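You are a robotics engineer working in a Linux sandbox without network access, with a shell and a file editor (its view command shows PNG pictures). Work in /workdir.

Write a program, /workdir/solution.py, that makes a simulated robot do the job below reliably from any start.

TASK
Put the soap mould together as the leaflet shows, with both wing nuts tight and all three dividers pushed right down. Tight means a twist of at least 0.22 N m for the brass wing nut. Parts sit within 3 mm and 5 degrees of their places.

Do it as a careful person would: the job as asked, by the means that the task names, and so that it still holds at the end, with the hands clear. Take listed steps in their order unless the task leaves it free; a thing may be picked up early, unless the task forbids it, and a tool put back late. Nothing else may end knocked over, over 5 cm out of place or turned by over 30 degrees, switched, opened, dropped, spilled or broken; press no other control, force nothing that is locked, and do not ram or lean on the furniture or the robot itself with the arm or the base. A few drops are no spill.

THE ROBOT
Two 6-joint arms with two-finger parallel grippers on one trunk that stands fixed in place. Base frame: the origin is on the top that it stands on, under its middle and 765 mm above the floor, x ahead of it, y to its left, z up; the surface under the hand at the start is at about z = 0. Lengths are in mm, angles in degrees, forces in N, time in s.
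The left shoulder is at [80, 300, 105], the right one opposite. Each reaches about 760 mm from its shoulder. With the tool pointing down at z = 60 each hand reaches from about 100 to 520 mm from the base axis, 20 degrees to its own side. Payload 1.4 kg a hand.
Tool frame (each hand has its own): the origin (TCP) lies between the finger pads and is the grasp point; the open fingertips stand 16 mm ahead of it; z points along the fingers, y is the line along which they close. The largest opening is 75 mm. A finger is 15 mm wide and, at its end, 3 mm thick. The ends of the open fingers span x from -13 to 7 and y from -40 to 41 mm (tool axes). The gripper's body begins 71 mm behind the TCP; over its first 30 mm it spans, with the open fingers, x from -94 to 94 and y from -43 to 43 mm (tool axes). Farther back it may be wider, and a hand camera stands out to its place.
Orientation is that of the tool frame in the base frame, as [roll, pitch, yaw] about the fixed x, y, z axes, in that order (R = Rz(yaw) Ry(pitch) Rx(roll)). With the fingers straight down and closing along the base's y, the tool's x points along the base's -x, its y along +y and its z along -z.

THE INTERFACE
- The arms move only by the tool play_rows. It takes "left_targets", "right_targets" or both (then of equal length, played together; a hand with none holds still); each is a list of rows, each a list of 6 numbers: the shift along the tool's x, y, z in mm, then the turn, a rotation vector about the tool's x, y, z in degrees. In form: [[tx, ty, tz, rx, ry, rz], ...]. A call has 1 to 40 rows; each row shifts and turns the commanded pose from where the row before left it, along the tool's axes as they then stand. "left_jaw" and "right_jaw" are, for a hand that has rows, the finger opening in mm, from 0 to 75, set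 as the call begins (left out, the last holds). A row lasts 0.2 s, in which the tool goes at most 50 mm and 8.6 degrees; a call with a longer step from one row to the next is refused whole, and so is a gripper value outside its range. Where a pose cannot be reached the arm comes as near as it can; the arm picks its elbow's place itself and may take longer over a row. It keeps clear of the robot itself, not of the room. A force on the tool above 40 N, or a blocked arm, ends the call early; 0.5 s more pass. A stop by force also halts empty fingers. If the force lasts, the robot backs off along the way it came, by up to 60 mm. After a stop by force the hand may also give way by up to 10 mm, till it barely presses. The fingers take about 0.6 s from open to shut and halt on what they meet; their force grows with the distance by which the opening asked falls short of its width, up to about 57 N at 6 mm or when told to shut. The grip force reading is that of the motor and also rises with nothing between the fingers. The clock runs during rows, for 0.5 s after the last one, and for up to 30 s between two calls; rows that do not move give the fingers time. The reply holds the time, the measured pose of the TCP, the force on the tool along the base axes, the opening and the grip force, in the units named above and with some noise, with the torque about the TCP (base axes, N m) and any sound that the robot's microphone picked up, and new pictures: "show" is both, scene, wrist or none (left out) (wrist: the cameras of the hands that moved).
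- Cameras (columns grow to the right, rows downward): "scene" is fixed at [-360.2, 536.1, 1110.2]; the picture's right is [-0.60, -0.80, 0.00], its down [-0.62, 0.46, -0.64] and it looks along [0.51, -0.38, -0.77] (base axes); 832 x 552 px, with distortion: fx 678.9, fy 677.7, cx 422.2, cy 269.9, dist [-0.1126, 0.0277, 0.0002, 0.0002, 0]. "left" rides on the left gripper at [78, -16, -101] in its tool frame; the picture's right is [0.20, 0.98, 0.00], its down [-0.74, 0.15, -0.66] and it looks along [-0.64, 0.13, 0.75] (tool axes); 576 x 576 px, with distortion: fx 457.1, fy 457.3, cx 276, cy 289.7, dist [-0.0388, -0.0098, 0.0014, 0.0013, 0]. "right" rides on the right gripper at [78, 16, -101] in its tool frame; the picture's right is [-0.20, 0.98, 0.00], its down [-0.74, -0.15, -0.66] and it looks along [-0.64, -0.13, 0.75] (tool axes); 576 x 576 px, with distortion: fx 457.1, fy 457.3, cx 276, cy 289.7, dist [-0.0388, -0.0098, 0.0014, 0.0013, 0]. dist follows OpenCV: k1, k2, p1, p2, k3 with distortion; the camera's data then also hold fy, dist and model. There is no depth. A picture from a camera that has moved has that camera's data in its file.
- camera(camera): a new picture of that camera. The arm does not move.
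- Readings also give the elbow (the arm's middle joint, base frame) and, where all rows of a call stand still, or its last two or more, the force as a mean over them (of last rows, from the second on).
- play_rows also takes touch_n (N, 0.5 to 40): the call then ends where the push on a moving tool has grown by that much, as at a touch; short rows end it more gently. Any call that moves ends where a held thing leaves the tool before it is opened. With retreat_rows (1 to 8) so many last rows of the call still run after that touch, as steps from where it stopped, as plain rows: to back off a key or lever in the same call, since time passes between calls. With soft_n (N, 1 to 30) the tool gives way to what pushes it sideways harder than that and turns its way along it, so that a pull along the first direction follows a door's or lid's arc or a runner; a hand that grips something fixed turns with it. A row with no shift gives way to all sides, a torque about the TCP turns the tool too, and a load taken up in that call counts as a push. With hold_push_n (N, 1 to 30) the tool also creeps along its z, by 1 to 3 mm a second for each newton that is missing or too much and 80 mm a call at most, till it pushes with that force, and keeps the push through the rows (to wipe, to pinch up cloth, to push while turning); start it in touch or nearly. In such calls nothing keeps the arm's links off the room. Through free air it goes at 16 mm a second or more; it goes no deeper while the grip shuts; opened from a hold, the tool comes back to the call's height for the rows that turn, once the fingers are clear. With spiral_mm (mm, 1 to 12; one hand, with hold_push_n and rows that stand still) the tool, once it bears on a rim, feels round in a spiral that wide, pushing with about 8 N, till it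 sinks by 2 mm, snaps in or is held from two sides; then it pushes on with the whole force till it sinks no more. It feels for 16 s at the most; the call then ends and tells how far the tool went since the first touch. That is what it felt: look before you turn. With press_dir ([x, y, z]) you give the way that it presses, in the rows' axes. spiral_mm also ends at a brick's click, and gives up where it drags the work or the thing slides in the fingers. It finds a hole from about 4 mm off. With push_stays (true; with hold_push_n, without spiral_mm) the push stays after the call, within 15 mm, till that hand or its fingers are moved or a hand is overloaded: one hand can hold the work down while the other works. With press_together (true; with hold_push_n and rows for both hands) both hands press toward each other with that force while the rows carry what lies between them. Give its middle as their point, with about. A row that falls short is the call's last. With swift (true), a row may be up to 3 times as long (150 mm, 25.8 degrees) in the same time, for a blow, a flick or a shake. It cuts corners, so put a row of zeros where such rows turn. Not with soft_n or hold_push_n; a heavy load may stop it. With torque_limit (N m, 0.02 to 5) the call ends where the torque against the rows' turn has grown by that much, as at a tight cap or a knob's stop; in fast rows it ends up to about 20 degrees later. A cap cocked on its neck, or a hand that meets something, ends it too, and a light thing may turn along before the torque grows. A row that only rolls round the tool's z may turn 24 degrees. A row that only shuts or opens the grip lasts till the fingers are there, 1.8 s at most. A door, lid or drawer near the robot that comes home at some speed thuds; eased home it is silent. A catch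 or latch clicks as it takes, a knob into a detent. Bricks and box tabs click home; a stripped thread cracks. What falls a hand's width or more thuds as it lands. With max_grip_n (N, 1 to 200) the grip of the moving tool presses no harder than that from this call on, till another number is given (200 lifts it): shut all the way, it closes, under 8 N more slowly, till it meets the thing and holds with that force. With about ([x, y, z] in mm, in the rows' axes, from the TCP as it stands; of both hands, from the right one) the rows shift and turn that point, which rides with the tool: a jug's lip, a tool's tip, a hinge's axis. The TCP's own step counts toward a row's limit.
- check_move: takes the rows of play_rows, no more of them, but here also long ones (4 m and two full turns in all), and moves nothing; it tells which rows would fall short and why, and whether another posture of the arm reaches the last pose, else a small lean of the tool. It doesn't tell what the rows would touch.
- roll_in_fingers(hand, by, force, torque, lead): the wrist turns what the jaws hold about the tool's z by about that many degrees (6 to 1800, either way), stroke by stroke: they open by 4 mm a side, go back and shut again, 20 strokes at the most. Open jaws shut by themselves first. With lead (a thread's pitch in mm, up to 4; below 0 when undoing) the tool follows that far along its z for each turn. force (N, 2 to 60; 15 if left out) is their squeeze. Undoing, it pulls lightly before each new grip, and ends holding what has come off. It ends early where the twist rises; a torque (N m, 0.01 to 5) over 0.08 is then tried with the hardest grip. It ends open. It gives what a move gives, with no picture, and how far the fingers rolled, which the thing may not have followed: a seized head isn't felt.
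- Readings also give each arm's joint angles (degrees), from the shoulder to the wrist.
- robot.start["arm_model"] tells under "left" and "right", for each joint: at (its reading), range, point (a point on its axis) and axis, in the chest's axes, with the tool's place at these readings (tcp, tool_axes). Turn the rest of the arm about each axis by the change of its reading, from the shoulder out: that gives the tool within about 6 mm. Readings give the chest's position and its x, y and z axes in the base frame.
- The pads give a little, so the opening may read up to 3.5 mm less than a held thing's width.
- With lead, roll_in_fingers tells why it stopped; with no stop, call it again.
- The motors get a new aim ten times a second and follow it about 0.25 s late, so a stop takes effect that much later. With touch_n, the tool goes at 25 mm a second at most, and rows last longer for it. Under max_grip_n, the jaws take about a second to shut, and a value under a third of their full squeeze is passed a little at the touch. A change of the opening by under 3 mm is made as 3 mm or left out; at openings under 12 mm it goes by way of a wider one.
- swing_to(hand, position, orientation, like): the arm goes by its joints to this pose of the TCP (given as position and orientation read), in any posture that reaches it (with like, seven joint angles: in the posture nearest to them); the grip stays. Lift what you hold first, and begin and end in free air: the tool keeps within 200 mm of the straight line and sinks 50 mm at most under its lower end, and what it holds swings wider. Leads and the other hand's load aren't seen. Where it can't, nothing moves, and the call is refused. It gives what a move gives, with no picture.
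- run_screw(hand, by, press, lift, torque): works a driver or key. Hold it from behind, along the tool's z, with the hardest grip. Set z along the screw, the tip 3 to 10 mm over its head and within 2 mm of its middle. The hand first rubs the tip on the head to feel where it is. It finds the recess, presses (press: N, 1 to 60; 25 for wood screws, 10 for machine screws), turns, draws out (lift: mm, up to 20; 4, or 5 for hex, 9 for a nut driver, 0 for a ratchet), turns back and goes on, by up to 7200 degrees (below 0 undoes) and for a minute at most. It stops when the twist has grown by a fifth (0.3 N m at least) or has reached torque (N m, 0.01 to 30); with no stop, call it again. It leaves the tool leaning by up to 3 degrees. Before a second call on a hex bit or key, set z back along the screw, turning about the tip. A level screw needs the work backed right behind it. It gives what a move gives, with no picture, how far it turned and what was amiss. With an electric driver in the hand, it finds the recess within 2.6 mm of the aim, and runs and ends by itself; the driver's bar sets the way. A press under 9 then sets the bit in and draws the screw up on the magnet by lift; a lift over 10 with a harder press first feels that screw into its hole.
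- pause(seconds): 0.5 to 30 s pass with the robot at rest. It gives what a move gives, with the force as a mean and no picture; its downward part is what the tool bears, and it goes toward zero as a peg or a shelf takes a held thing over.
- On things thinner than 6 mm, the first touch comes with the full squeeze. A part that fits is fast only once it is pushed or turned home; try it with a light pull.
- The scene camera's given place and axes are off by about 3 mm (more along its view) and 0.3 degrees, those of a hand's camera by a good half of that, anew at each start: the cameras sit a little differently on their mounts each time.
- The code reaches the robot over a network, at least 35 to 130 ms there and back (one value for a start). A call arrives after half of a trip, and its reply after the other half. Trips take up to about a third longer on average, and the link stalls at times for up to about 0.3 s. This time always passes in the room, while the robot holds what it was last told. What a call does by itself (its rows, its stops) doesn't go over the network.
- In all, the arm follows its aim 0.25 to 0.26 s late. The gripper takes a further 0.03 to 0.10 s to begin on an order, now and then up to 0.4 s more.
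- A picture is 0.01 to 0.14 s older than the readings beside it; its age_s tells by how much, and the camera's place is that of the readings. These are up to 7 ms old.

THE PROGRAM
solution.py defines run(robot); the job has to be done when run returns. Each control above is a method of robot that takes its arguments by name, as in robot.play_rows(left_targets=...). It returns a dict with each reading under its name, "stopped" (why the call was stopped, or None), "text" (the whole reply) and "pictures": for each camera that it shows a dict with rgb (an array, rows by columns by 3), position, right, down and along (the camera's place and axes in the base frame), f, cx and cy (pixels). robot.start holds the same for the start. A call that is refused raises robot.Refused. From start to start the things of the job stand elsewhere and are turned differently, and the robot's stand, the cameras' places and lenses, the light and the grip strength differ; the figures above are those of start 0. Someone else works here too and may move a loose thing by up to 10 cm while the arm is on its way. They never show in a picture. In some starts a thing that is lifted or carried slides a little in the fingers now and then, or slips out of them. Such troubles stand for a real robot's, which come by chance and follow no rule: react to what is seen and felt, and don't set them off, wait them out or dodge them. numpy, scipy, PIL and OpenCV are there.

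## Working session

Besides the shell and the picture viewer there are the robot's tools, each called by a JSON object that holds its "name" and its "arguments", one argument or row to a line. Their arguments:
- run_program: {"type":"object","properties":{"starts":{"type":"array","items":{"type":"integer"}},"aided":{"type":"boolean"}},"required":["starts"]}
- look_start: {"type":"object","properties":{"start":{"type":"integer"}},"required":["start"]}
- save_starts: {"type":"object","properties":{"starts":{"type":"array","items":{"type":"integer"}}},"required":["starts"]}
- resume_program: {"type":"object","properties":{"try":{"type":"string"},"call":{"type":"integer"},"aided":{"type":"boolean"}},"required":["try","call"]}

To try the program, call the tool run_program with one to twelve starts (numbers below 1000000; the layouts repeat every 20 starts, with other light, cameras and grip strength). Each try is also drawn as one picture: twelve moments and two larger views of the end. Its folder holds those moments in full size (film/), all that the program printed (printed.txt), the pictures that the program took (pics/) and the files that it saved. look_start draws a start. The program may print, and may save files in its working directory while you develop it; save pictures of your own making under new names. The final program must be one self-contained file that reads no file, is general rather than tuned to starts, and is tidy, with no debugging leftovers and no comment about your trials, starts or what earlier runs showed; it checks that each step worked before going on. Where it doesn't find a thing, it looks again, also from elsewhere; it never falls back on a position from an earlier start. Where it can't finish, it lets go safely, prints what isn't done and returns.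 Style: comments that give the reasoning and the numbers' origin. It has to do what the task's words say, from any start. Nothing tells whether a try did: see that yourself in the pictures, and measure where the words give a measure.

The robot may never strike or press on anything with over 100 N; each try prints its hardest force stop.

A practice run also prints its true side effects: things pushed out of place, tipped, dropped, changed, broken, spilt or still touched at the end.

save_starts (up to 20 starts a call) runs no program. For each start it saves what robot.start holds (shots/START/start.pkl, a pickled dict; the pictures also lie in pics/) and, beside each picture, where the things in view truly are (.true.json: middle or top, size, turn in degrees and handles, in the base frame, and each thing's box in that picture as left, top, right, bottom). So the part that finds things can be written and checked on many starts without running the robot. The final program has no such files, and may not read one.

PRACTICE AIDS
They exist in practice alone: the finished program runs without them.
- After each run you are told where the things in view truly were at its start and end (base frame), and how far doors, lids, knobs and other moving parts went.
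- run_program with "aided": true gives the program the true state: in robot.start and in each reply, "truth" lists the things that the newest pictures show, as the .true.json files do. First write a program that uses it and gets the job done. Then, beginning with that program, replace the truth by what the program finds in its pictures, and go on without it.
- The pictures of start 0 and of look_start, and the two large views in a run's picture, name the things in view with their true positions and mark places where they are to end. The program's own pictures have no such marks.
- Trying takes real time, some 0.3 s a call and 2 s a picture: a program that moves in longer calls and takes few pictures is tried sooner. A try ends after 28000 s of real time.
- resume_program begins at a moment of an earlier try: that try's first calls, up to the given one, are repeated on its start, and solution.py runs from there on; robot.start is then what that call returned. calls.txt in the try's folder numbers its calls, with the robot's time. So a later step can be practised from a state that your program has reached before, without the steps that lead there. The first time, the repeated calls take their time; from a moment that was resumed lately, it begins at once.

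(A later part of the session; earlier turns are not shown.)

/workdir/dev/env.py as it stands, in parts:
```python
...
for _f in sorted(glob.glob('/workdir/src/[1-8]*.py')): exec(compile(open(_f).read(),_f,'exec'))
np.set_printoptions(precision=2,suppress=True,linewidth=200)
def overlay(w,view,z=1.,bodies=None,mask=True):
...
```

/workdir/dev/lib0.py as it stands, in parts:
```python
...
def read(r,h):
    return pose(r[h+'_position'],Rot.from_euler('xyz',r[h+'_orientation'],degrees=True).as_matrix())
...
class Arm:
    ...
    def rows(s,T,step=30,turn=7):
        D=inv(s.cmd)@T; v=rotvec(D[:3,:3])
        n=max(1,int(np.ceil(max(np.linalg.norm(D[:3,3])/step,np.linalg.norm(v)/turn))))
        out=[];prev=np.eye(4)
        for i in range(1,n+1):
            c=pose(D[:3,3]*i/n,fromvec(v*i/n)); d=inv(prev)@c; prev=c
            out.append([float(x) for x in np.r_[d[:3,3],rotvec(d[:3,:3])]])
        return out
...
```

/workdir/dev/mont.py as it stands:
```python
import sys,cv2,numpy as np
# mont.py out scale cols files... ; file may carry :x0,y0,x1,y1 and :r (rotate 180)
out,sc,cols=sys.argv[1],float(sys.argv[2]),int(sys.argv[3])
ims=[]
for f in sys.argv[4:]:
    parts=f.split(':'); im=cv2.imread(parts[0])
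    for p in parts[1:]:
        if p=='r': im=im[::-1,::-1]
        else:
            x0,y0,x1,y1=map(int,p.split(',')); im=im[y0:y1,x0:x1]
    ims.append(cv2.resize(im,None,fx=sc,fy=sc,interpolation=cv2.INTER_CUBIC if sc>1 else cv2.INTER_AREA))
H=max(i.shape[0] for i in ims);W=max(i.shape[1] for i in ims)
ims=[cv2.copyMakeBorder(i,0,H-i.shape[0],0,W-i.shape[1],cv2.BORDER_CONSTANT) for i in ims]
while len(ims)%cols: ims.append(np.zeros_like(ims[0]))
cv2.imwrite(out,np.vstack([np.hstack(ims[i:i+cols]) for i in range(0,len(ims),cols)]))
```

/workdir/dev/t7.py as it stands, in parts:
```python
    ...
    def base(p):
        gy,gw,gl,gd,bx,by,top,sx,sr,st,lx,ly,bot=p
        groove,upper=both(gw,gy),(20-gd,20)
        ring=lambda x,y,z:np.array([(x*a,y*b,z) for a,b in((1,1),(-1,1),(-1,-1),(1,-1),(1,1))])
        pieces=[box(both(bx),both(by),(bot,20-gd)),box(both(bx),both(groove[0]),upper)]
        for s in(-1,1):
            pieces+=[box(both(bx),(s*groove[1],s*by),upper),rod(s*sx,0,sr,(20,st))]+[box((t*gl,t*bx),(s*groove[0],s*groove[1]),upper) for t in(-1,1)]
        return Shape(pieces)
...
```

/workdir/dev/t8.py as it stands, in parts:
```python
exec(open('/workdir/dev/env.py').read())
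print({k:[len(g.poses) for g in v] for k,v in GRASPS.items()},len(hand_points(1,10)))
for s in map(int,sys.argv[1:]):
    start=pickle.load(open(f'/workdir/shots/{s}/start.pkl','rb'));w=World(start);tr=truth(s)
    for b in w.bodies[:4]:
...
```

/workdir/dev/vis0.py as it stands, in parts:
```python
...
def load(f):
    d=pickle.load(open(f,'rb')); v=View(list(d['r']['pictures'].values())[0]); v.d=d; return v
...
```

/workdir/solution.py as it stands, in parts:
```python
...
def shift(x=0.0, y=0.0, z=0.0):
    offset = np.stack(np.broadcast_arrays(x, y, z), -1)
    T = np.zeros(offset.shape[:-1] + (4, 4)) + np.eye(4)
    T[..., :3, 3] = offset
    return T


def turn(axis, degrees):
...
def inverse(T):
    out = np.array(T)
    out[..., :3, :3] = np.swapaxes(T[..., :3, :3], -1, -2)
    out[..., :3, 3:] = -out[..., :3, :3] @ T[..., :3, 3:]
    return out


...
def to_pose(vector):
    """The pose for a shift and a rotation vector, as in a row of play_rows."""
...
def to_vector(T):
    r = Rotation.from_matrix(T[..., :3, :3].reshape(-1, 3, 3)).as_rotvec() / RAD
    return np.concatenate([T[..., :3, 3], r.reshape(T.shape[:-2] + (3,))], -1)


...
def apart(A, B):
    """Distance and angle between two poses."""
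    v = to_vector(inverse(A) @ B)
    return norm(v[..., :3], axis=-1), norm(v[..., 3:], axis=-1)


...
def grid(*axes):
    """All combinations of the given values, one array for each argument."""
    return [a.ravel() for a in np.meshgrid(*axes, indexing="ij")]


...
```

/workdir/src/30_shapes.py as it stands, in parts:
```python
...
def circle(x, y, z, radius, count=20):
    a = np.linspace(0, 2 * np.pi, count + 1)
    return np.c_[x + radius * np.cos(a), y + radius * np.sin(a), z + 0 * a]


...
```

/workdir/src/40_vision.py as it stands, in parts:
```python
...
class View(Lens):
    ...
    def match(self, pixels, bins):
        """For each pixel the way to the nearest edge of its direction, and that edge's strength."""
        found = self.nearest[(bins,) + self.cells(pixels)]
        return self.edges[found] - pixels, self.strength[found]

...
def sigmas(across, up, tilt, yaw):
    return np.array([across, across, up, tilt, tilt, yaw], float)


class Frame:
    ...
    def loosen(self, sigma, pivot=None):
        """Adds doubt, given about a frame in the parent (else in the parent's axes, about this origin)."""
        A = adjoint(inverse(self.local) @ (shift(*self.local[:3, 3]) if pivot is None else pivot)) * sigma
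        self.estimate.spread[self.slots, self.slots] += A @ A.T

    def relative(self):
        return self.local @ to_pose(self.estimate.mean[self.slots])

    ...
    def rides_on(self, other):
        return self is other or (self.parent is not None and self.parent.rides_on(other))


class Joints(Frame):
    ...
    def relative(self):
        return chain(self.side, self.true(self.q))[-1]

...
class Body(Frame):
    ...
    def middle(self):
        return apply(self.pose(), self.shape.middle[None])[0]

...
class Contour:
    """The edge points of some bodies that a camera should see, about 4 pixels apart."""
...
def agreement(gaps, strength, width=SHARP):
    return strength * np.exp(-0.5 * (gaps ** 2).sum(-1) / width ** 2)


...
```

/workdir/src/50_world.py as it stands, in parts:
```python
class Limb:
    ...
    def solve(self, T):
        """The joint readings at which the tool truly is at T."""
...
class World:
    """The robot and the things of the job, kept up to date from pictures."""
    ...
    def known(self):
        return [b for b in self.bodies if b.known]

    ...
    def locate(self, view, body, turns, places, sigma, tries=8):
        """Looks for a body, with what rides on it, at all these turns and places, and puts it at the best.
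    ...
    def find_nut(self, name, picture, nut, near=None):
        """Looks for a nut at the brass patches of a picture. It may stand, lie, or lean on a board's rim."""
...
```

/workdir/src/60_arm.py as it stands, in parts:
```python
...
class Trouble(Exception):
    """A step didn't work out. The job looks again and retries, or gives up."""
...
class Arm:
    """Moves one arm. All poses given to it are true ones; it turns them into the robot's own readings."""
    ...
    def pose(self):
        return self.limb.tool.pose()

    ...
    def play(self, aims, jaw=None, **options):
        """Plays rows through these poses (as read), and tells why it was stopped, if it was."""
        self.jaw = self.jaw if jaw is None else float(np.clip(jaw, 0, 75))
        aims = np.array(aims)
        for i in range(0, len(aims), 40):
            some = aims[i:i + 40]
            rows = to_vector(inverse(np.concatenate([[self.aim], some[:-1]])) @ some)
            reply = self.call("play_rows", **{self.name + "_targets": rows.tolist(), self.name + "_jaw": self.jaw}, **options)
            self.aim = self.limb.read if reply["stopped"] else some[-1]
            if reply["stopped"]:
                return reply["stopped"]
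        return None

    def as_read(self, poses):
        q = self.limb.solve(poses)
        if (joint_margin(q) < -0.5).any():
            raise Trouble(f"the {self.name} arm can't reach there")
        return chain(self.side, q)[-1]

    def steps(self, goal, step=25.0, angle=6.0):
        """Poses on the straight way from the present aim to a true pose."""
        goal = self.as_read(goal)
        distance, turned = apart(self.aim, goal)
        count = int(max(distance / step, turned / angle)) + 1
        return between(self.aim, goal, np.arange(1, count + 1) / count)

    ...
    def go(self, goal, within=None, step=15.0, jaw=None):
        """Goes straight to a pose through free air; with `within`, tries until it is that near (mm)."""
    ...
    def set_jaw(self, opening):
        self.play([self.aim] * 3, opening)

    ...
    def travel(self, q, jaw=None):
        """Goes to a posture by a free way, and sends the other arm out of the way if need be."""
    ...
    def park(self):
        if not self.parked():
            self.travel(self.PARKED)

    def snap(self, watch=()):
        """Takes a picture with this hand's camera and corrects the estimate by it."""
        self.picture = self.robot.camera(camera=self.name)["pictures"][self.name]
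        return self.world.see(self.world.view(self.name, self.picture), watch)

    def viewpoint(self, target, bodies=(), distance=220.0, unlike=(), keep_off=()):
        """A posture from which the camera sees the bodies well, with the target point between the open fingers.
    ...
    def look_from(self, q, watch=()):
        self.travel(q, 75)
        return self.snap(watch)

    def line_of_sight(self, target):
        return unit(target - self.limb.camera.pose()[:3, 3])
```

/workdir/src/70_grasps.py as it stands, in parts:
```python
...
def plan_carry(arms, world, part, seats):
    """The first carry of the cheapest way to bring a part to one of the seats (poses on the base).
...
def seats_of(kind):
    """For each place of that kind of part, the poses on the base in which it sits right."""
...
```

```bash
cd /workdir && cat > src/00_head.py <<'EOF'
"""Puts the soap mould together: sides, ends, wing nuts, long divider, short dividers."""

EOF
cat > src/80_job.py <<'EOF'

# ----------------------------------------------------------------------------
# The job
# ----------------------------------------------------------------------------

class Job:
    # Where the boards, the base and the leaflet are looked for first: x, y, and the usual turn.
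    AREAS = {"right board": ((200, 440), (-380, -80), 0), "left board": ((200, 480), (180, 480), 0),
             "base": ((200, 380), (-100, 220), 90), "leaflet": ((470, 680), (-120, 240), 90)}

    def __init__(self, robot):
        self.robot, self.world = robot, World(robot.start)
        self.left, self.right = self.arms = [Arm(robot, self.world, name) for name in ("left", "right")]
        self.left.other, self.right.other = self.right, self.left

    def find(self, view, body):
        xs, ys, yaw = self.AREAS[body.kind]
        x, y = grid(np.arange(*xs, 7.0), np.arange(*ys, 7.0))
        verdict = self.world.locate(view, body, turn(Z, yaw + np.arange(-20, 21, 4.0)), np.c_[x, y, 0 * x],
                                    sigmas(6, 0.3, 0.05, 2.5), tries=5)
        for b in self.world.bodies:
            b.known |= b.rides_on(body)
        dev("find", body.kind, to_vector(body.pose()), verdict)  # dev
        return verdict

    def overview(self):
        return self.robot.camera(camera="scene")["pictures"]["scene"]

    def survey(self):
        world, pictures = self.world, self.robot.start["pictures"]
        view = world.view("scene", pictures["scene"])
        for body in (world.right_board, world.left_board, world.base, world.leaflet):
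            self.find(view, body)
        world.see(view)
        for arm in self.arms:
            world.see(world.view(arm.name, pictures[arm.name]))
        for arm in self.arms:
            arm.park()
            arm.snap()
        picture = self.overview()
        world.see(world.view("scene", picture))
        for nut in world.of("nut"):
            world.find_nut("scene", picture, nut)
        for arm, board in ((self.left, world.left_board), (self.right, world.right_board)):
            self.inspect(arm, world.base, 300)
            self.inspect(arm, board, 260)
        for nut in world.of("nut"):
            self.inspect_nut(nut)

    def inspect(self, arm, body, distance=220.0, unlike=()):
        q = arm.viewpoint(body.middle(), [body], distance, unlike)
        if q is None:
            raise Trouble(f"no view of the {body.kind}")
        return arm.look_from(q, [body])[body]

    def inspect_nut(self, nut):
        place = nut.middle()
        arm = self.left if place[1] > 60 else self.right
        ways = []
        for _ in range(2):
            arm.look_from(arm.viewpoint(place, [nut], 170, ways))
            ways.append(arm.line_of_sight(place))
            if len(ways) == 1:
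                self.world.find_nut(arm.name, arm.picture, nut, place)
                self.world.see(self.world.view(arm.name, arm.picture), [nut])

    def take(self, part, carry):
        arm, world = carry.arm, self.world
        grasp = lambda: part.pose() @ carry.grasp
        arm.travel(arm.limb.solve(shift(z=LIFT + 12) @ grasp()), min(carry.width + TAKE_GAP, 75))
        shown, share = arm.snap([part])[part]
        if share < world.FITS:
            raise Trouble(f"the {part.kind} isn't where it was")
        arm.go(shift(z=LIFT - 4) @ grasp(), 1.5)
        arm.snap([part])
        arm.go(grasp(), step=6)
        arm.snap([part])
        arm.go(grasp(), 1.2)
        off = to_vector(inverse(grasp()) @ arm.pose())
        arm.set_jaw(0)
        dev("gripped", off, arm.limb.opening)  # dev
        if not carry.width - 5 < arm.limb.opening < carry.width + 2:
            raise Trouble(f"the grip on the {part.kind} is {arm.limb.opening} mm wide")
        # The pads centre the part, and square it up if it has flat faces.
        flat = part.kind != "nut"
        off *= (1, 0, 1, 0, 1, 0) if flat else (1, 0, 1, 1, 1, 1)
        support = part.parent
        part.place(arm.limb.tool, inverse(carry.grasp @ to_pose(off)), np.zeros(6))
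        part.loosen((1.2, 0.4, 1.2, 0.8, 1.2, 0.8) if flat else (1.5, 0.4, 1.5, 4, 8, 4), shift())
        if support:
            support.loosen(sigmas(0.7, 0, 0, 0.3))
        arm.load = part
        arm.snap([part])
        arm.go(shift(z=LIFT + 12) @ arm.pose(), step=6)

    def observe(self, arm, part, target, keep_off):
        other = arm.other
        q = other.viewpoint(target, [part, self.world.base], 240, [arm.line_of_sight(target)], keep_off)
        if q is not None:
            other.look_from(q, [part])
        return q is not None

    def insert(self, part, carry):
        arm, world, entry = carry.arm, self.world, ENTRY[part.kind]
        seat = lambda: world.base.pose() @ carry.seat
        tool = lambda height: seat() @ shift(z=height) @ inverse(part.relative())
        error = lambda: to_vector(inverse(seat()) @ part.pose())
        arm.travel(arm.limb.solve(tool(entry + HOVER)))
        part.loosen((3, 0.1, 3, 0.2, 4, 0.2), shift())
        arm.snap([part])
        watched = self.observe(arm, part, seat()[:3, 3] + (0, 0, entry), [arm.limb.solve(tool(0))])

        def look():
            for a in (arm, arm.other)[:1 + watched]:
                a.snap([part])
                dev("  error", error(), "in hand", to_vector(part.relative()))  # dev

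        checkpoint(self, "hover", part=part, carry=carry)  # dev
        for attempt in range(6):
            arm.go(tool(entry + 3), step=4)
            look()
            arm.go(tool(entry + 3), 0.5)
            dev("above", error())  # dev
            # The arm stays this far from its aim when it is free.
            for depth in (0, -2, -4, -6):
                arm.play(arm.steps(tool(entry + depth), 1.5))
                dev("down", depth, error(), arm.limb.force)  # dev
                if error()[2] < entry - 2:
                    break
            for radius in (1.5, 2.5, 3.5):
                if error()[2] < entry - 2:
                    break
                a = np.linspace(0, 4 * np.pi, 24)
                r = radius * np.minimum(1, np.minimum(a, a[::-1]) / 2)
                arm.play(arm.as_read(shift(r * np.cos(a), r * np.sin(a), 0) @ tool(entry - 4.5)))
                dev("wiggle", radius, error(), arm.limb.force)  # dev
            look()
            if error()[2] < entry - 2:
                break
        for _ in range(60):
            height = error()[2]
            arm.play(arm.steps(tool(max(height - 8, -5)), 2))
            dev("sink", error(), arm.limb.force)  # dev
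            if error()[2] > height - 0.5:
                break
        look()
        self.release(arm, part, carry)

    def release(self, arm, part, carry):
        world = self.world
        arm.play(arm.steps(arm.pose(), 2))
        part.place(world.base, inverse(world.base.pose()) @ part.pose(), sigmas(1.5, 1.5, 1.5, 1))
        world.base.loosen(sigmas(0.7, 0, 0, 0.3))
        arm.load = None
        arm.set_jaw(carry.width + LEAVE_GAP)
        arm.go(shift(z=LIFT + 12) @ arm.pose(), step=6)
        for a in self.arms:
            a.snap([part])
            dev("  seated", to_vector(inverse(carry.seat) @ part.relative()))  # dev

    def fit(self, part, seats):
        carry = plan_carry(self.arms, self.world, part, seats)
        dev("carry", part.kind, carry.arm.name, carry.cost, carry.seat is not None, to_vector(carry.grasp))  # dev
        self.take(part, carry)
        self.insert(part, carry)
        part.done = True

    def assemble(self):
        world = self.world
        for kind in ("side", "end"):
            for part, seats in zip(world.of(kind), seats_of(kind)):
                if not part.done and not (kind == "end" and part is world.of(kind)[1]):
                    self.fit(part, seats)
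                    checkpoint(self, kind)  # dev

    def run(self):
        if not self.world.base.known:
            self.survey()
            checkpoint(self, "survey")  # dev
        self.assemble()


def run(robot):
    Job(robot).run()
EOF
cat > dev/hooks.py <<'EOF'

# ---- development hooks (not part of the final program) ----
import pickle, io, base64, zlib, time, traceback, os
np.set_printoptions(precision=2, suppress=True, linewidth=200)
_D = dict(calls=0, t=0.0, log=[], replies=[], n=0, truth=None, dir='.', t0=time.time())
def dev(*a):
    def f(x):
        if isinstance(x, (float, np.floating)): return '%.2f' % x
        if isinstance(x, tuple): return '(' + ' '.join(map(f, x)) + ')'
        if isinstance(x, np.ndarray) and x.ndim == 1: return '[' + ' '.join('%.1f' % v for v in x) + ']'
        return str(x)
    with open(_D['dir'] + '/log.txt', 'a') as o: o.write('%d %.0fs ' % (_D['calls'], _D['t']) + ' '.join(map(f, a)) + '\n')
class _Spy:
    def __init__(self, robot): self.r = robot; self.start = robot.start; self.Refused = robot.Refused
    def __getattr__(self, name):
        def call(**kw):
            r = getattr(self.r, name)(**kw); _D['calls'] += 1; _D['t'] = r.get('time_s', _D['t'])
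            if r.get('truth'): _D['truth'] = r['truth']
            s = dict(r); s['pictures'] = {k: {a: b for a, b in p.items() if a != 'rgb'} for k, p in (r.get('pictures') or {}).items()}
            _D['replies'].append((_D['calls'], name, kw, s))
            if r.get('stopped'): dev('STOPPED', r['stopped'])
            if name != 'camera' and r.get('sound'): dev('SOUND', r['sound'])
            return r
        return call
class _P(pickle.Pickler):
    def persistent_id(self, o):
        if isinstance(o, _Spy): return ('robot',)
        if isinstance(o, type) and globals().get(o.__name__) is o and o is not Rotation: return ('class', o.__name__)
        if isinstance(o, Shape):
            for k, v in SHAPES.items():
                if v is o: return ('shape', k)
        if isinstance(o, np.ndarray) and o.size > 200000: return ('big', o.shape, str(o.dtype))
class _U(pickle.Unpickler):
    robot = None
    def persistent_load(self, p):
        if p[0] == 'robot': return self.robot
        if p[0] == 'class': return globals()[p[1]]
        if p[0] == 'shape': return SHAPES[p[1]]
        return np.zeros(p[1], p[2])
def _load(data, robot):
    u = _U(io.BytesIO(zlib.decompress(data))); u.robot = robot; return u.load()
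def checkpoint(job, label, **extra):
    b = io.BytesIO(); _P(b).dump((job, _D['calls'], extra))
    open(_D['dir'] + '/state_%d_%s.pkl' % (_D['calls'], label.replace(' ', '_')), 'wb').write(zlib.compress(b.getvalue()))
    dev('CHECKPOINT', label, 'real %.0fs' % (time.time() - _D['t0']))
def _overlay(w, view):
    im = view.rgb[..., ::-1].copy()
    c = Contour(view, view.camera.pose(), w.known(), w.known()); a = agreement(*view.match(c.pixels, c.bins), 1.5)
    for u, k in zip(c.pixels, a): cv2.circle(im, tuple(map(int, np.round(u * 16))), 11, (255, 0, 255) if k < .4 else (0, 255, 0), -1, cv2.LINE_AA, 4)
    return im
_see = World.see
def _see_logged(self, view, watch=(), **kw):
    name = [n for n, l in self.limbs.items() if l.camera is view.camera] or ['scene']
    T0 = view.camera.pose()
    v = _see(self, view, watch, **kw)
    dev('    see', name[0], '%.1f/%.2f' % apart(T0, view.camera.pose()), ' '.join('%s%s:%.0f/%.2f' % ('*' * (b in watch), b.kind[:2], *x) for b, x in v.items() if x[0] > 8 or b in watch))
    cv2.imwrite(_D['dir'] + '/o%04d_%s.jpg' % (_D['calls'], name[0]), _overlay(self, view), [1, 85])
    return v
World.see = _see_logged
def run(robot):
    spy = _Spy(robot)
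    try:
        if RESUME:
            job, _D['calls'], extra = _load(base64.b64decode(RESUME), spy)
            _D['first'] = _D['calls']
        else:
            s = dict(robot.start); pickle.dump(s, open(_D['dir'] + '/start.pkl', 'wb'))
            job, extra = Job(spy), {}
        if 'experiment' in globals(): experiment(job, **extra)
        else: job.run()
    except Exception:
        dev(traceback.format_exc()); print(traceback.format_exc()[-700:])
    finally:
        pickle.dump(_D['replies'], open(_D['dir'] + '/replies.pkl', 'wb'))
        dev('END real %.0fs' % (time.time() - _D['t0']))
EOF
cat > dev/build.py <<'EOF'
# build.py final | dev [state.pkl] [experiment.py]
import sys,glob,base64,re
src=''.join(open(f).read() for f in sorted(glob.glob('/workdir/src/*.py')))
if sys.argv[1]=='final':
    src=''.join(l for l in src.splitlines(True) if not l.rstrip().endswith('# dev'))
else:
    state=[a for a in sys.argv[2:] if a.endswith('.pkl')]
    src+='\nRESUME = %r\n'%(base64.b64encode(open(state[0],'rb').read()).decode() if state else '')+open('/workdir/dev/hooks.py').read()
    for a in sys.argv[2:]:
        if a.endswith('.py'): src+='\n'+open(a).read()
compile(src,'solution.py','exec')
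open('/workdir/solution.py','w').write(src);print(len(src.splitlines()),'lines')
EOF
python3 - <<'EOF'
import re
p='/workdir/src/60_arm.py';s=open(p).read()
s=s.replace('''        self.jaw = self.jaw if jaw is None else float(np.clip(jaw, 0, 75))
        aims = np.array(aims)
''','''        if jaw is not None and jaw != self.jaw:
            self.jaw = options[self.name + "_jaw"] = float(np.clip(jaw, 0, 75))
        aims = np.array(aims)
''').replace('''**{self.name + "_targets": rows.tolist(), self.name + "_jaw": self.jaw}, **options)''','''**{self.name + "_targets": rows.tolist()}, **options)''').replace("self.play([self.aim] * 3, opening)","self.play([self.aim], opening)")
open(p,'w').write(s)
p='/workdir/dev/env.py';s=open(p).read()
s=s.replace("np.set_printoptions","def dev(*a): pass\ndef checkpoint(*a,**k): pass\nnp.set_printoptions",1)
open(p,'w').write(s)
EOF
python3 dev/build.py dev
```

```text
1738 lines
```

{"name": "run_program", "arguments": {
  "starts": [0],
  "aided": true
}}

```text
start 0: the program ran to its end; ended at 132 s after 71 calls; force stops 0; side effects: mould side is still touched; picture: runs/006_start0/film.png
truly, at the start (base frame, mm): soap mould base middle [294.0, 11.0, 46.0], turned -87.0 degrees; soap mould side middle [306.0, 361.0, 38.0], turned 3.0 degrees; soap mould end middle [375.0, -204.0, 36.0], turned -87.0 degrees; short soap divider middle [282.0, -349.0, 42.0], turned 3.0 degrees; soap mould side middle [310.0, 292.0, 38.0], turned 3.0 degrees; soap mould end middle [378.0, -274.0, 36.0], turned -87.0 degrees; short soap divider middle [407.0, -342.0, 42.0], turned 3.0 degrees; long soap divider middle [313.0, 222.0, 42.0], turned 3.0 degrees; brass wing nut middle [224.0, -171.0, 16.0], turned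 41.0 degrees; brass wing nut middle [235.0, -241.0, 17.0], turned -167.0 degrees; right soap mould parts board middle [338.0, -268.0, 12.0], turned -87.0 degrees; left soap mould parts board middle [309.0, 292.0, 12.0], turned -87.0 degrees; soap mould leaflet middle [564.0, 24.0, 133.0], turned -86.0 degrees
truly, at the end (base frame, mm): soap mould base middle [294.0, 11.0, 46.0], turned -87.0 degrees; soap mould side middle [241.0, 8.0, 64.0], turned -87.0 degrees; soap mould end middle [375.0, -204.0, 36.0], turned -87.0 degrees; short soap divider middle [282.0, -349.0, 42.0], turned 3.0 degrees; soap mould side middle [345.0, 14.0, 46.0], turned -87.0 degrees; soap mould end middle [378.0, -274.0, 36.0], turned -87.0 degrees; short soap divider middle [407.0, -342.0, 42.0], turned 3.0 degrees; long soap divider middle [313.0, 222.0, 42.0], turned 3.0 degrees; brass wing nut middle [224.0, -171.0, 16.0], turned 41.0 degrees; left soap mould parts board middle [309.0, 292.0, 12.0], turned -87.0 degrees; right soap mould parts board middle [338.0, -268.0, 12.0], turned -87.0 degrees; soap mould leaflet middle [564.0, 24.0, 133.0], turned -86.0 degrees
ys = np.linalg.svd(np.einsum("nik,ni->nk", rates, c.normals[i]), full_matrices=False)
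                     ~~~~~~~~~~~~~^^^^^^^^^^^^^^^^^^^^^^^^^^^^^^^^^^^^^^^^^^^^^^^^^^^^^^^^^^^^^^^^^^^
    u, s, vh = gufunc(a, signature=signature)
               ~~~~~~^^^^^^^^^^^^^^^^^^^^^^^^
    raise LinAlgError("SVD did not converge")
numpy.linalg.LinAlgError: SVD did not converge
```

```bash
cd /workdir && cut -c1-190 runs/006_start0/log.txt | head -130
```

```text
0 0s find right board [341.1 -269.7 0.0 -0.0 0.0 3.0] (185.92 0.54 0.21)
0 0s find left board [311.1 291.2 -0.0 -0.0 0.0 2.9] (104.73 0.63 0.15)
0 0s find base [297.1 10.1 0.0 -0.0 0.0 93.0] (74.30 0.74 0.09)
0 0s find leaflet [566.2 20.3 -0.0 -0.0 -0.0 94.5] (34.90 0.84 0.41)
0 0s     see scene 3.0/0.04 ba:74/0.74 le:59/0.63 ri:68/0.58 le:35/0.87 si:14/0.60 si:32/0.65 en:43/0.57 en:42/0.46 sh:16/0.56 sh:15/0.59
0 0s     see left 2.8/1.45 le:55/0.82 si:35/0.68 si:35/0.63 lo:16/0.95
0 0s     see right 3.4/3.45 ri:51/0.76 en:38/0.80 en:57/0.76 sh:36/0.77
2 8s     see left 0.6/0.24 si:14/0.65
4 10s     see right 1.2/0.28 ri:10/0.92 sh:11/0.79
5 10s     see scene 1.4/0.05 ba:65/0.66 le:58/0.63 ri:70/0.57 le:34/0.88 si:18/0.70 si:32/0.66 en:43/0.58 en:42/0.49 sh:16/0.56 sh:15/0.57
7 16s     see left 1.1/0.87 *ba:128/0.71 ri:51/0.68 en:66/0.71 en:30/0.66 sh:9/0.86
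9 20s     see left 1.6/0.54 ba:17/0.57 *le:119/0.79 si:43/0.70 si:12/0.95 lo:61/0.73
11 24s     see right 5.4/0.24 *ba:135/0.64 le:56/0.74 si:34/0.67 si:17/0.55 lo:33/0.74
13 30s     see right 0.7/0.41 *ri:121/0.66 en:85/0.75 en:95/0.73 sh:21/0.74 sh:39/0.67
15 33s     see right 1.3/0.33 ri:106/0.56 en:8/0.70 en:56/0.67
15 33s     see right 0.7/0.03 ri:106/0.56 en:8/0.70 en:56/0.68 *nu:57/0.69
17 40s     see right 2.6/0.91 ri:49/0.68 en:14/0.89 en:15/0.66 sh:32/0.79 nu:71/0.64
19 49s     see right 0.4/0.37 ba:23/0.54 ri:32/0.74 en:14/0.77 en:21/0.85 nu:57/0.66
19 49s     see right 0.2/0.01 ba:23/0.54 ri:30/0.80 en:14/0.77 en:21/0.85 nu:57/0.68 *nu:48/0.70
21 59s     see right 1.8/0.16 ri:105/0.60 en:12/0.83 en:80/0.68 sh:19/0.79 sh:31/0.67 nu:60/0.66 nu:64/0.50
21 59s CHECKPOINT survey real 84s
21 59s carry side left 0.10 True [-2.8 0.0 54.8 0.0 175.0 0.0]
23 62s     see left 0.4/0.25 le:78/0.80 *si:38/0.61 si:12/0.92 lo:49/0.75
25 63s     see left 0.4/0.08 le:71/0.81 *si:38/0.64 si:11/0.85 lo:46/0.69
27 66s     see left 0.4/0.03 le:66/0.79 *si:38/0.60 si:9/0.86 lo:29/0.61
29 68s gripped [0.5 0.8 0.5 -0.1 0.2 0.0] 11.40
30 68s     see left 0.1/0.03 le:60/0.79 *si:11/0.69 si:10/0.91 lo:35/0.64
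33 76s     see left 1.5/0.38 ba:47/0.84 ri:17/0.66 *si:17/0.80 en:15/0.60 nu:30/0.62 nu:23/0.67
35 80s     see right 1.1/0.28 ba:126/0.64 le:45/0.61 ri:19/0.86 *si:59/0.58 lo:21/0.66
35 80s CHECKPOINT hover real 121s
37 82s     see left 0.3/0.10 ba:43/0.83 ri:15/0.69 *si:16/0.79 en:9/0.71 nu:32/0.67 nu:15/0.61
37 82s   error [0.5 0.8 6.2 -0.4 0.2 0.1] in hand [0.8 -0.3 54.7 -0.1 -175.1 -0.6]
38 82s     see right 0.3/0.05 ba:109/0.64 le:44/0.63 ri:19/0.89 *si:67/0.67 lo:21/0.65
38 82s   error [0.5 0.7 6.3 -0.4 0.2 0.1] in hand [0.7 -0.3 54.6 -0.2 -175.1 -0.6]
42 87s above [0.3 -0.3 8.1 0.1 -0.1 -0.1]
43 88s down 0 [-0.1 -0.5 3.8 0.0 -0.1 -0.1] [3.7 -3.1 0.7]
44 89s down -2 [0.1 -0.7 2.4 0.0 -0.1 0.0] [1.9 -3.5 0.6]
45 90s down -4 [-0.5 0.2 0.6 0.1 -0.1 0.1] [2.4 -3.3 2.2]
46 90s     see left 0.2/0.06 ba:39/0.79 ri:14/0.80 *si:16/0.81 en:10/0.62 nu:23/0.66 nu:14/0.63
46 90s   error [-0.6 0.4 0.4 0.1 -0.1 0.1] in hand [0.8 -0.2 54.6 -0.1 -175.1 -0.6]
47 90s     see right 0.1/0.02 ba:109/0.65 le:49/0.62 ri:19/0.87 *si:56/0.63 lo:21/0.66
47 90s   error [-0.5 0.3 0.3 0.1 -0.1 0.1] in hand [0.7 -0.2 54.7 -0.1 -175.1 -0.6]
48 92s sink [-0.4 -0.1 -0.5 0.4 -0.1 0.0] [3.1 -5.0 8.6]
49 93s sink [-0.4 -0.1 -0.5 0.4 -0.1 0.0] [3.6 -4.7 9.9]
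50 93s     see left 0.2/0.10 ba:39/0.79 ri:13/0.79 *si:12/0.81 en:11/0.63 nu:21/0.69 nu:14/0.56
50 93s   error [-0.3 0.1 -0.3 0.4 -0.1 0.1] in hand [0.7 -0.2 54.8 -0.1 -175.1 -0.6]
51 93s     see right 0.1/0.03 ba:109/0.66 le:50/0.64 ri:19/0.87 *si:56/0.66 lo:21/0.64
51 93s   error [-0.4 0.1 -0.1 0.4 -0.1 0.1] in hand [0.7 -0.2 54.7 -0.1 -175.1 -0.6]
55 99s     see left 0.3/0.09 ba:54/0.80 ri:36/0.76 *si:26/0.83 en:45/0.84 nu:30/0.67 nu:33/0.69
55 99s   seated [-0.3 0.1 0.3 0.0 -0.4 -0.0]
56 99s     see right 0.1/0.02 ba:109/0.66 le:49/0.64 ri:19/0.88 *si:59/0.65 lo:21/0.67
56 99s   seated [-0.2 0.1 0.2 0.0 -0.2 0.0]
56 99s CHECKPOINT side real 159s
56 99s carry side left 0.00 True [-2.0 0.0 55.0 0.0 180.0 0.0]
58 105s     see left 0.4/0.33 le:85/0.80 *si:38/0.67
60 106s     see left 0.2/0.05 le:84/0.78 *si:38/0.72
62 108s     see left 0.4/0.04 le:82/0.75 *si:33/0.66
64 111s gripped [-0.1 -0.3 -0.2 0.1 0.0 0.0] 11.40
65 111s     see left 0.1/0.05 le:75/0.75 *si:11/0.73
69 125s     see left 0.5/0.45 ba:14/0.79 ri:18/0.67 si:18/0.71 *si:16/0.81 en:9/0.68
71 131s Traceback (most recent call last):
  File "solution.py", line 1733, in run
    else: job.run()
          ~~~~~~~^^
  File "solution.py", line 1657, in run
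    self.assemble()
    ~~~~~~~~~~~~~^^
  File "solution.py", line 1650, in assemble
    self.fit(part, seats)
    ~~~~~~~~^^^^^^^^^^^^^
  File "solution.py", line 1642, in fit
    self.insert(part, carry)
    ~~~~~~~~~~~^^^^^^^^^^^^^
  File "solution.py", line 1588, in insert
    watched = self.observe(arm, part, seat()[:3, 3] + (0, 0, entry), [arm.limb.solve(tool(0))])
  File "solution.py", line 1577, in observe
    other.look_from(q, [part])
    ~~~~~~~~~~~~~~~^^^^^^^^^^^
  File "solution.py", line 1302, in look_from
    return self.snap(watch)
           ~~~~~~~~~^^^^^^^
  File "solution.py", line 1259, in snap
    return self.world.see(self.world.view(self.name, self.picture), watch)
           ~~~~~~~~~~~~~~^^^^^^^^^^^^^^^^^^^^^^^^^^^^^^^^^^^^^^^^^^^^^^^^^
  File "solution.py", line 1718, in _see_logged
    v = _see(self, view, watch, **kw)
  File "solution.py", line 908, in see
    fit.search(bodies)
    ~~~~~~~~~~^^^^^^^^
  File "solution.py", line 727, in search
    _, sizes, ways = np.linalg.svd(np.einsum("nik,ni->nk", rates, c.normals[i]), full_matrices=False)
                     ~~~~~~~~~~~~~^^^^^^^^^^^^^^^^^^^^^^^^^^^^^^^^^^^^^^^^^^^^^^^^^^^^^^^^^^^^^^^^^^^
    u, s, vh = gufunc(a, signature=signature)
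               ~~~~~~^^^^^^^^^^^^^^^^^^^^^^^^
    raise LinAlgError("SVD did not converge")
numpy.linalg.LinAlgError: SVD did not converge

71 131s END real 207s
```

View /workdir/runs/006_start0/film.png

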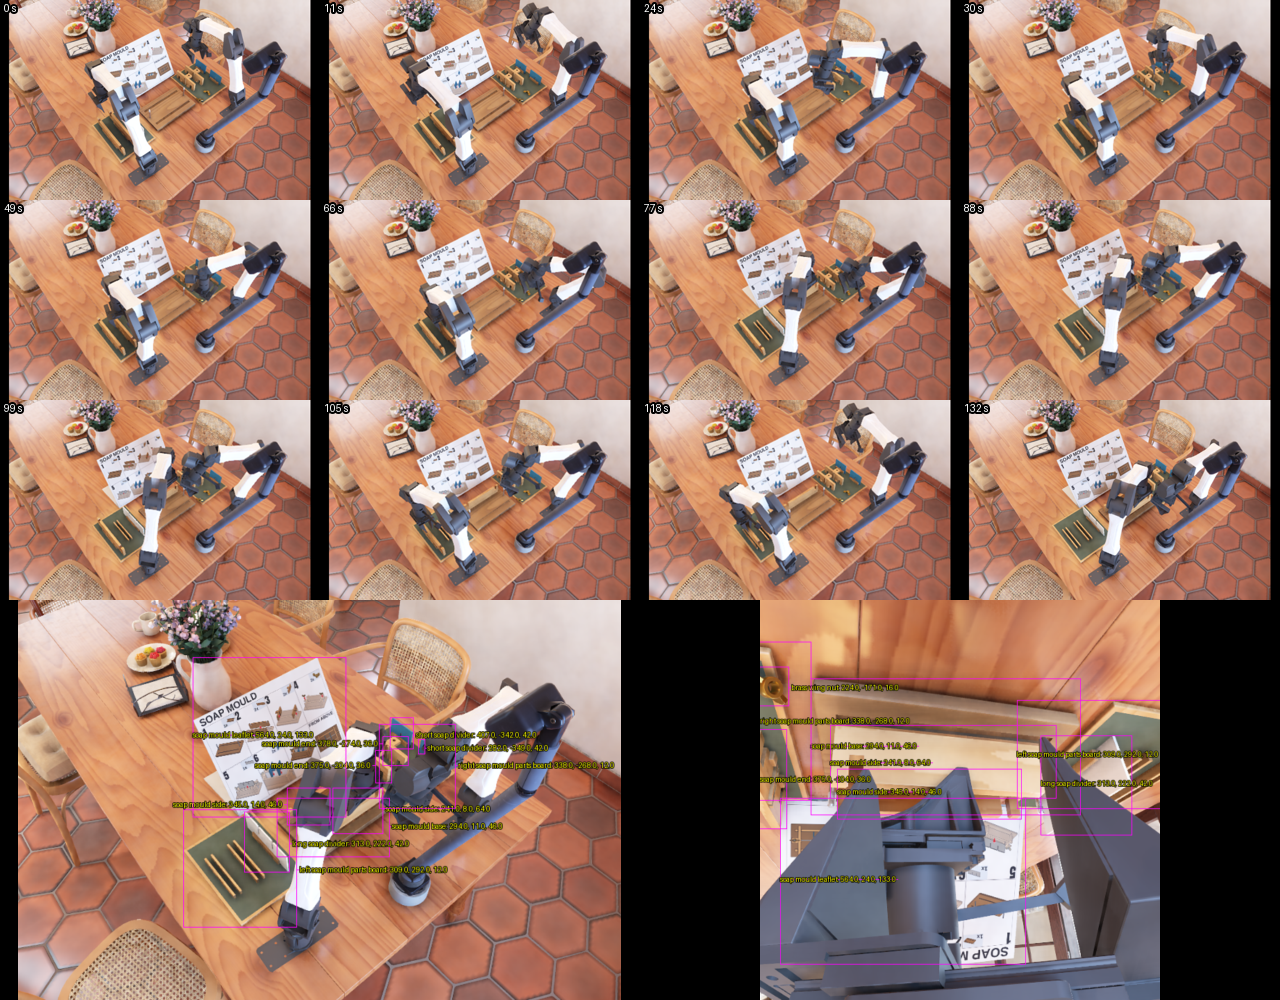

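```bash
cd /workdir && cat > dev/replay.py <<'EOF'
# exec(open('/workdir/dev/replay.py').read()); job=resume('runs/006_start0', 56); job.run()
import os; os.environ.setdefault('OPENBLAS_NUM_THREADS','1')
exec(open('/workdir/dev/env.py').read())
RESUME=''
exec(compile(open('/workdir/dev/hooks.py').read(),'hooks','exec'))
class Done(Exception): pass
class Fake:
    class Refused(Exception): pass
    def __init__(s,run,after=0):
        s.run=run; R=pickle.load(open(run+'/replies.pkl','rb')); s.R=[r for r in R if r[0]>after]; s.stop=1e9
        s.start=pickle.load(open(run+'/start.pkl','rb')) if os.path.exists(run+'/start.pkl') else None
    def __getattr__(s,name):
        def call(**kw):
            if not s.R or s.R[0][0]>s.stop: raise Done()
            n,nm,k,r=s.R.pop(0)
            assert nm==name,(n,nm,name)
            for c,p in r['pictures'].items(): p['rgb']=cv2.imread(s.run+'/pics/%03d_%s.png'%(n,c))[...,::-1].copy()
            return r
        return call
def resume(run,call=0,stop=1e9):
    run=run if run.startswith('/') else '/workdir/runs/'+run
    os.makedirs('/tmp/rp',exist_ok=True); os.system('rm -f /tmp/rp/*'); _D['dir']='/tmp/rp'
    f=Fake(run,call); f.stop=stop; spy=_Spy(f)
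    if not call: return Job(spy),{}
    job,_D['calls'],extra=_load(open(sorted(glob.glob(run+'/state_%d_*'%call))[0],'rb').read(),spy)
    return job,extra
def picture_of(run,n):
    run=run if run.startswith('/') else '/workdir/runs/'+run
    f=glob.glob(run+'/pics/%03d_*.png'%n)[0]; p=json.load(open(f[:-4]+'.json')); p['rgb']=cv2.imread(f)[...,::-1].copy(); return f[:-4].split('_')[-1],p
EOF
cat > /tmp/a.py <<'EOF'
exec(open('/workdir/dev/replay.py').read())
job,_=resume('006_start0',56)
try: job.run()
except Exception as e:
    tb=sys.exc_info()[2]
    while tb.tb_next and 'rates' not in tb.tb_frame.f_locals: tb=tb.tb_next
    L=tb.tb_frame.f_locals; print(repr(e))
    if 'rates' in L: print(np.isfinite(L['rates']).all(),L['rates'].shape,np.isfinite(L['c'].normals).all())
EOF
python3 /tmp/a.py; tail -3 /tmp/rp/log.txt; python3 dev/mont.py v/a.png 0.8 3 runs/006_start0/o00{27,37,38,55,69}*.jpg runs/006_start0/pics/071_right.png
```

```text
Trouble("the side isn't where it was")
56 0s carry side left 0.00 True [-2.0 0.0 55.0 0.0 180.0 0.0]
58 105s     see left 0.5/0.07 le:83/0.17 *si:38/0.25[ WARN:0@0.038] global loadsave.cpp:275 findDecoder imread_('runs/006_start0/pics/071_right.png'): can't open/read file: check file path/integrity
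Traceback (most recent call last):
  File "/workdir/dev/mont.py", line 11, in <module>
    ims.append(cv2.resize(im,None,fx=sc,fy=sc,interpolation=cv2.INTER_CUBIC if sc>1 else cv2.INTER_AREA))
               ~~~~~~~~~~^^^^^^^^^^^^^^^^^^^^^^^^^^^^^^^^^^^^^^^^^^^^^^^^^^^^^^^^^^^^^^^^^^^^^^^^^^^^^^^
cv2.error: OpenCV(4.12.0) /io/opencv/modules/imgproc/src/resize.cpp:4208: error: (-215:Assertion failed) !ssize.empty() in function 'resize'
```

View /workdir/v/a.png

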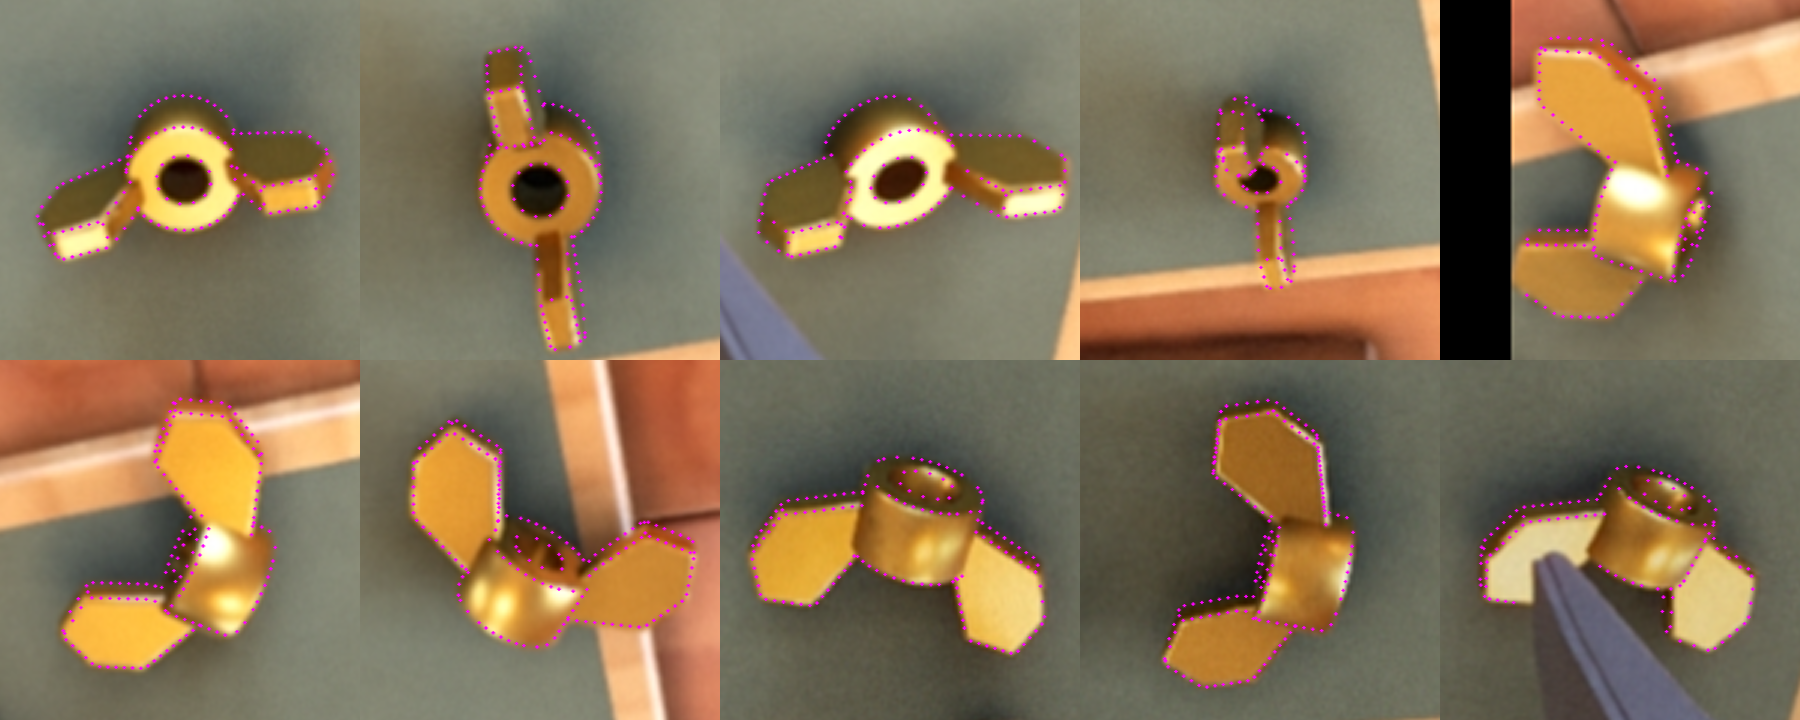

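```bash
cd /workdir && ls runs/006_start0/pics/*.png | xargs -n1 basename | tr '\n' ' '; sed -n 1,12p runs/006_start0/calls.txt; tail -3 runs/006_start0/calls.txt; du -sh runs/006_start0
```

```text
000_left.png 000_right.png 000_scene.png 003_left.png 005_right.png 006_scene.png 009_left.png 011_left.png 014_right.png 017_right.png 019_right.png 022_right.png 025_right.png 028_right.png 030_left.png 032_left.png 035_left.png 038_left.png 043_left.png 045_right.png 048_left.png 049_right.png 058_left.png 059_right.png 063_left.png 064_right.png 069_left.png 070_right.png 073_left.png 075_left.png 077_left.png 081_left.png 087_left.png 089_right.png 1 7.9 s play_rows
2 8.1 s camera
3 10.1 s play_rows
4 10.2 s camera
5 10.6 s camera
6 16.3 s play_rows
7 16.4 s camera
8 20.1 s play_rows
9 20.2 s camera
10 24.5 s play_rows
11 24.6 s camera
12 29.6 s play_rows
69 125.1 s camera
70 131.4 s play_rows
71 131.5 s camera
27M	runs/006_start0
```

```bash
cd /workdir && python3 - <<'EOF'
p='dev/replay.py';s=open(p).read()
s=s.replace("cv2.imread(s.run+'/pics/%03d_%s.png'%(n,c))","cv2.imread(files_of(s.run)[n])")
s=s.replace("class Done(","""_F={}
def files_of(run):
    if run not in _F:
        R=[r[0] for r in pickle.load(open(run+'/replies.pkl','rb')) if r[3]['pictures']]
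        fs=sorted(glob.glob(run+'/pics/*.png'),key=lambda f:int(f.split('/')[-1].split('_')[0]))
        _F[run]=dict(zip(R[::-1],fs[::-1]))
    return _F[run]
class Done(""")
s=s.replace("f=glob.glob(run+'/pics/%03d_*.png'%n)[0]","f=files_of(run)[n]")
open(p,'w').write(s)
EOF
python3 /tmp/a.py; tail -3 /tmp/rp/log.txt; python3 dev/mont.py v/a.png 0.8 3 runs/006_start0/o00{27,37,38,55,69}*.jpg runs/006_start0/pics/089_right.png
```

```text
LinAlgError('SVD did not converge')
True (320, 2, 174) True
64 111s gripped [-0.1 -0.3 -0.2 0.1 0.0 0.0] 11.40
65 111s     see left 0.1/0.05 le:75/0.75 *si:11/0.73
69 125s     see left 0.5/0.45 ba:14/0.79 ri:18/0.67 si:18/0.71 *si:16/0.81 en:9/0.68
```

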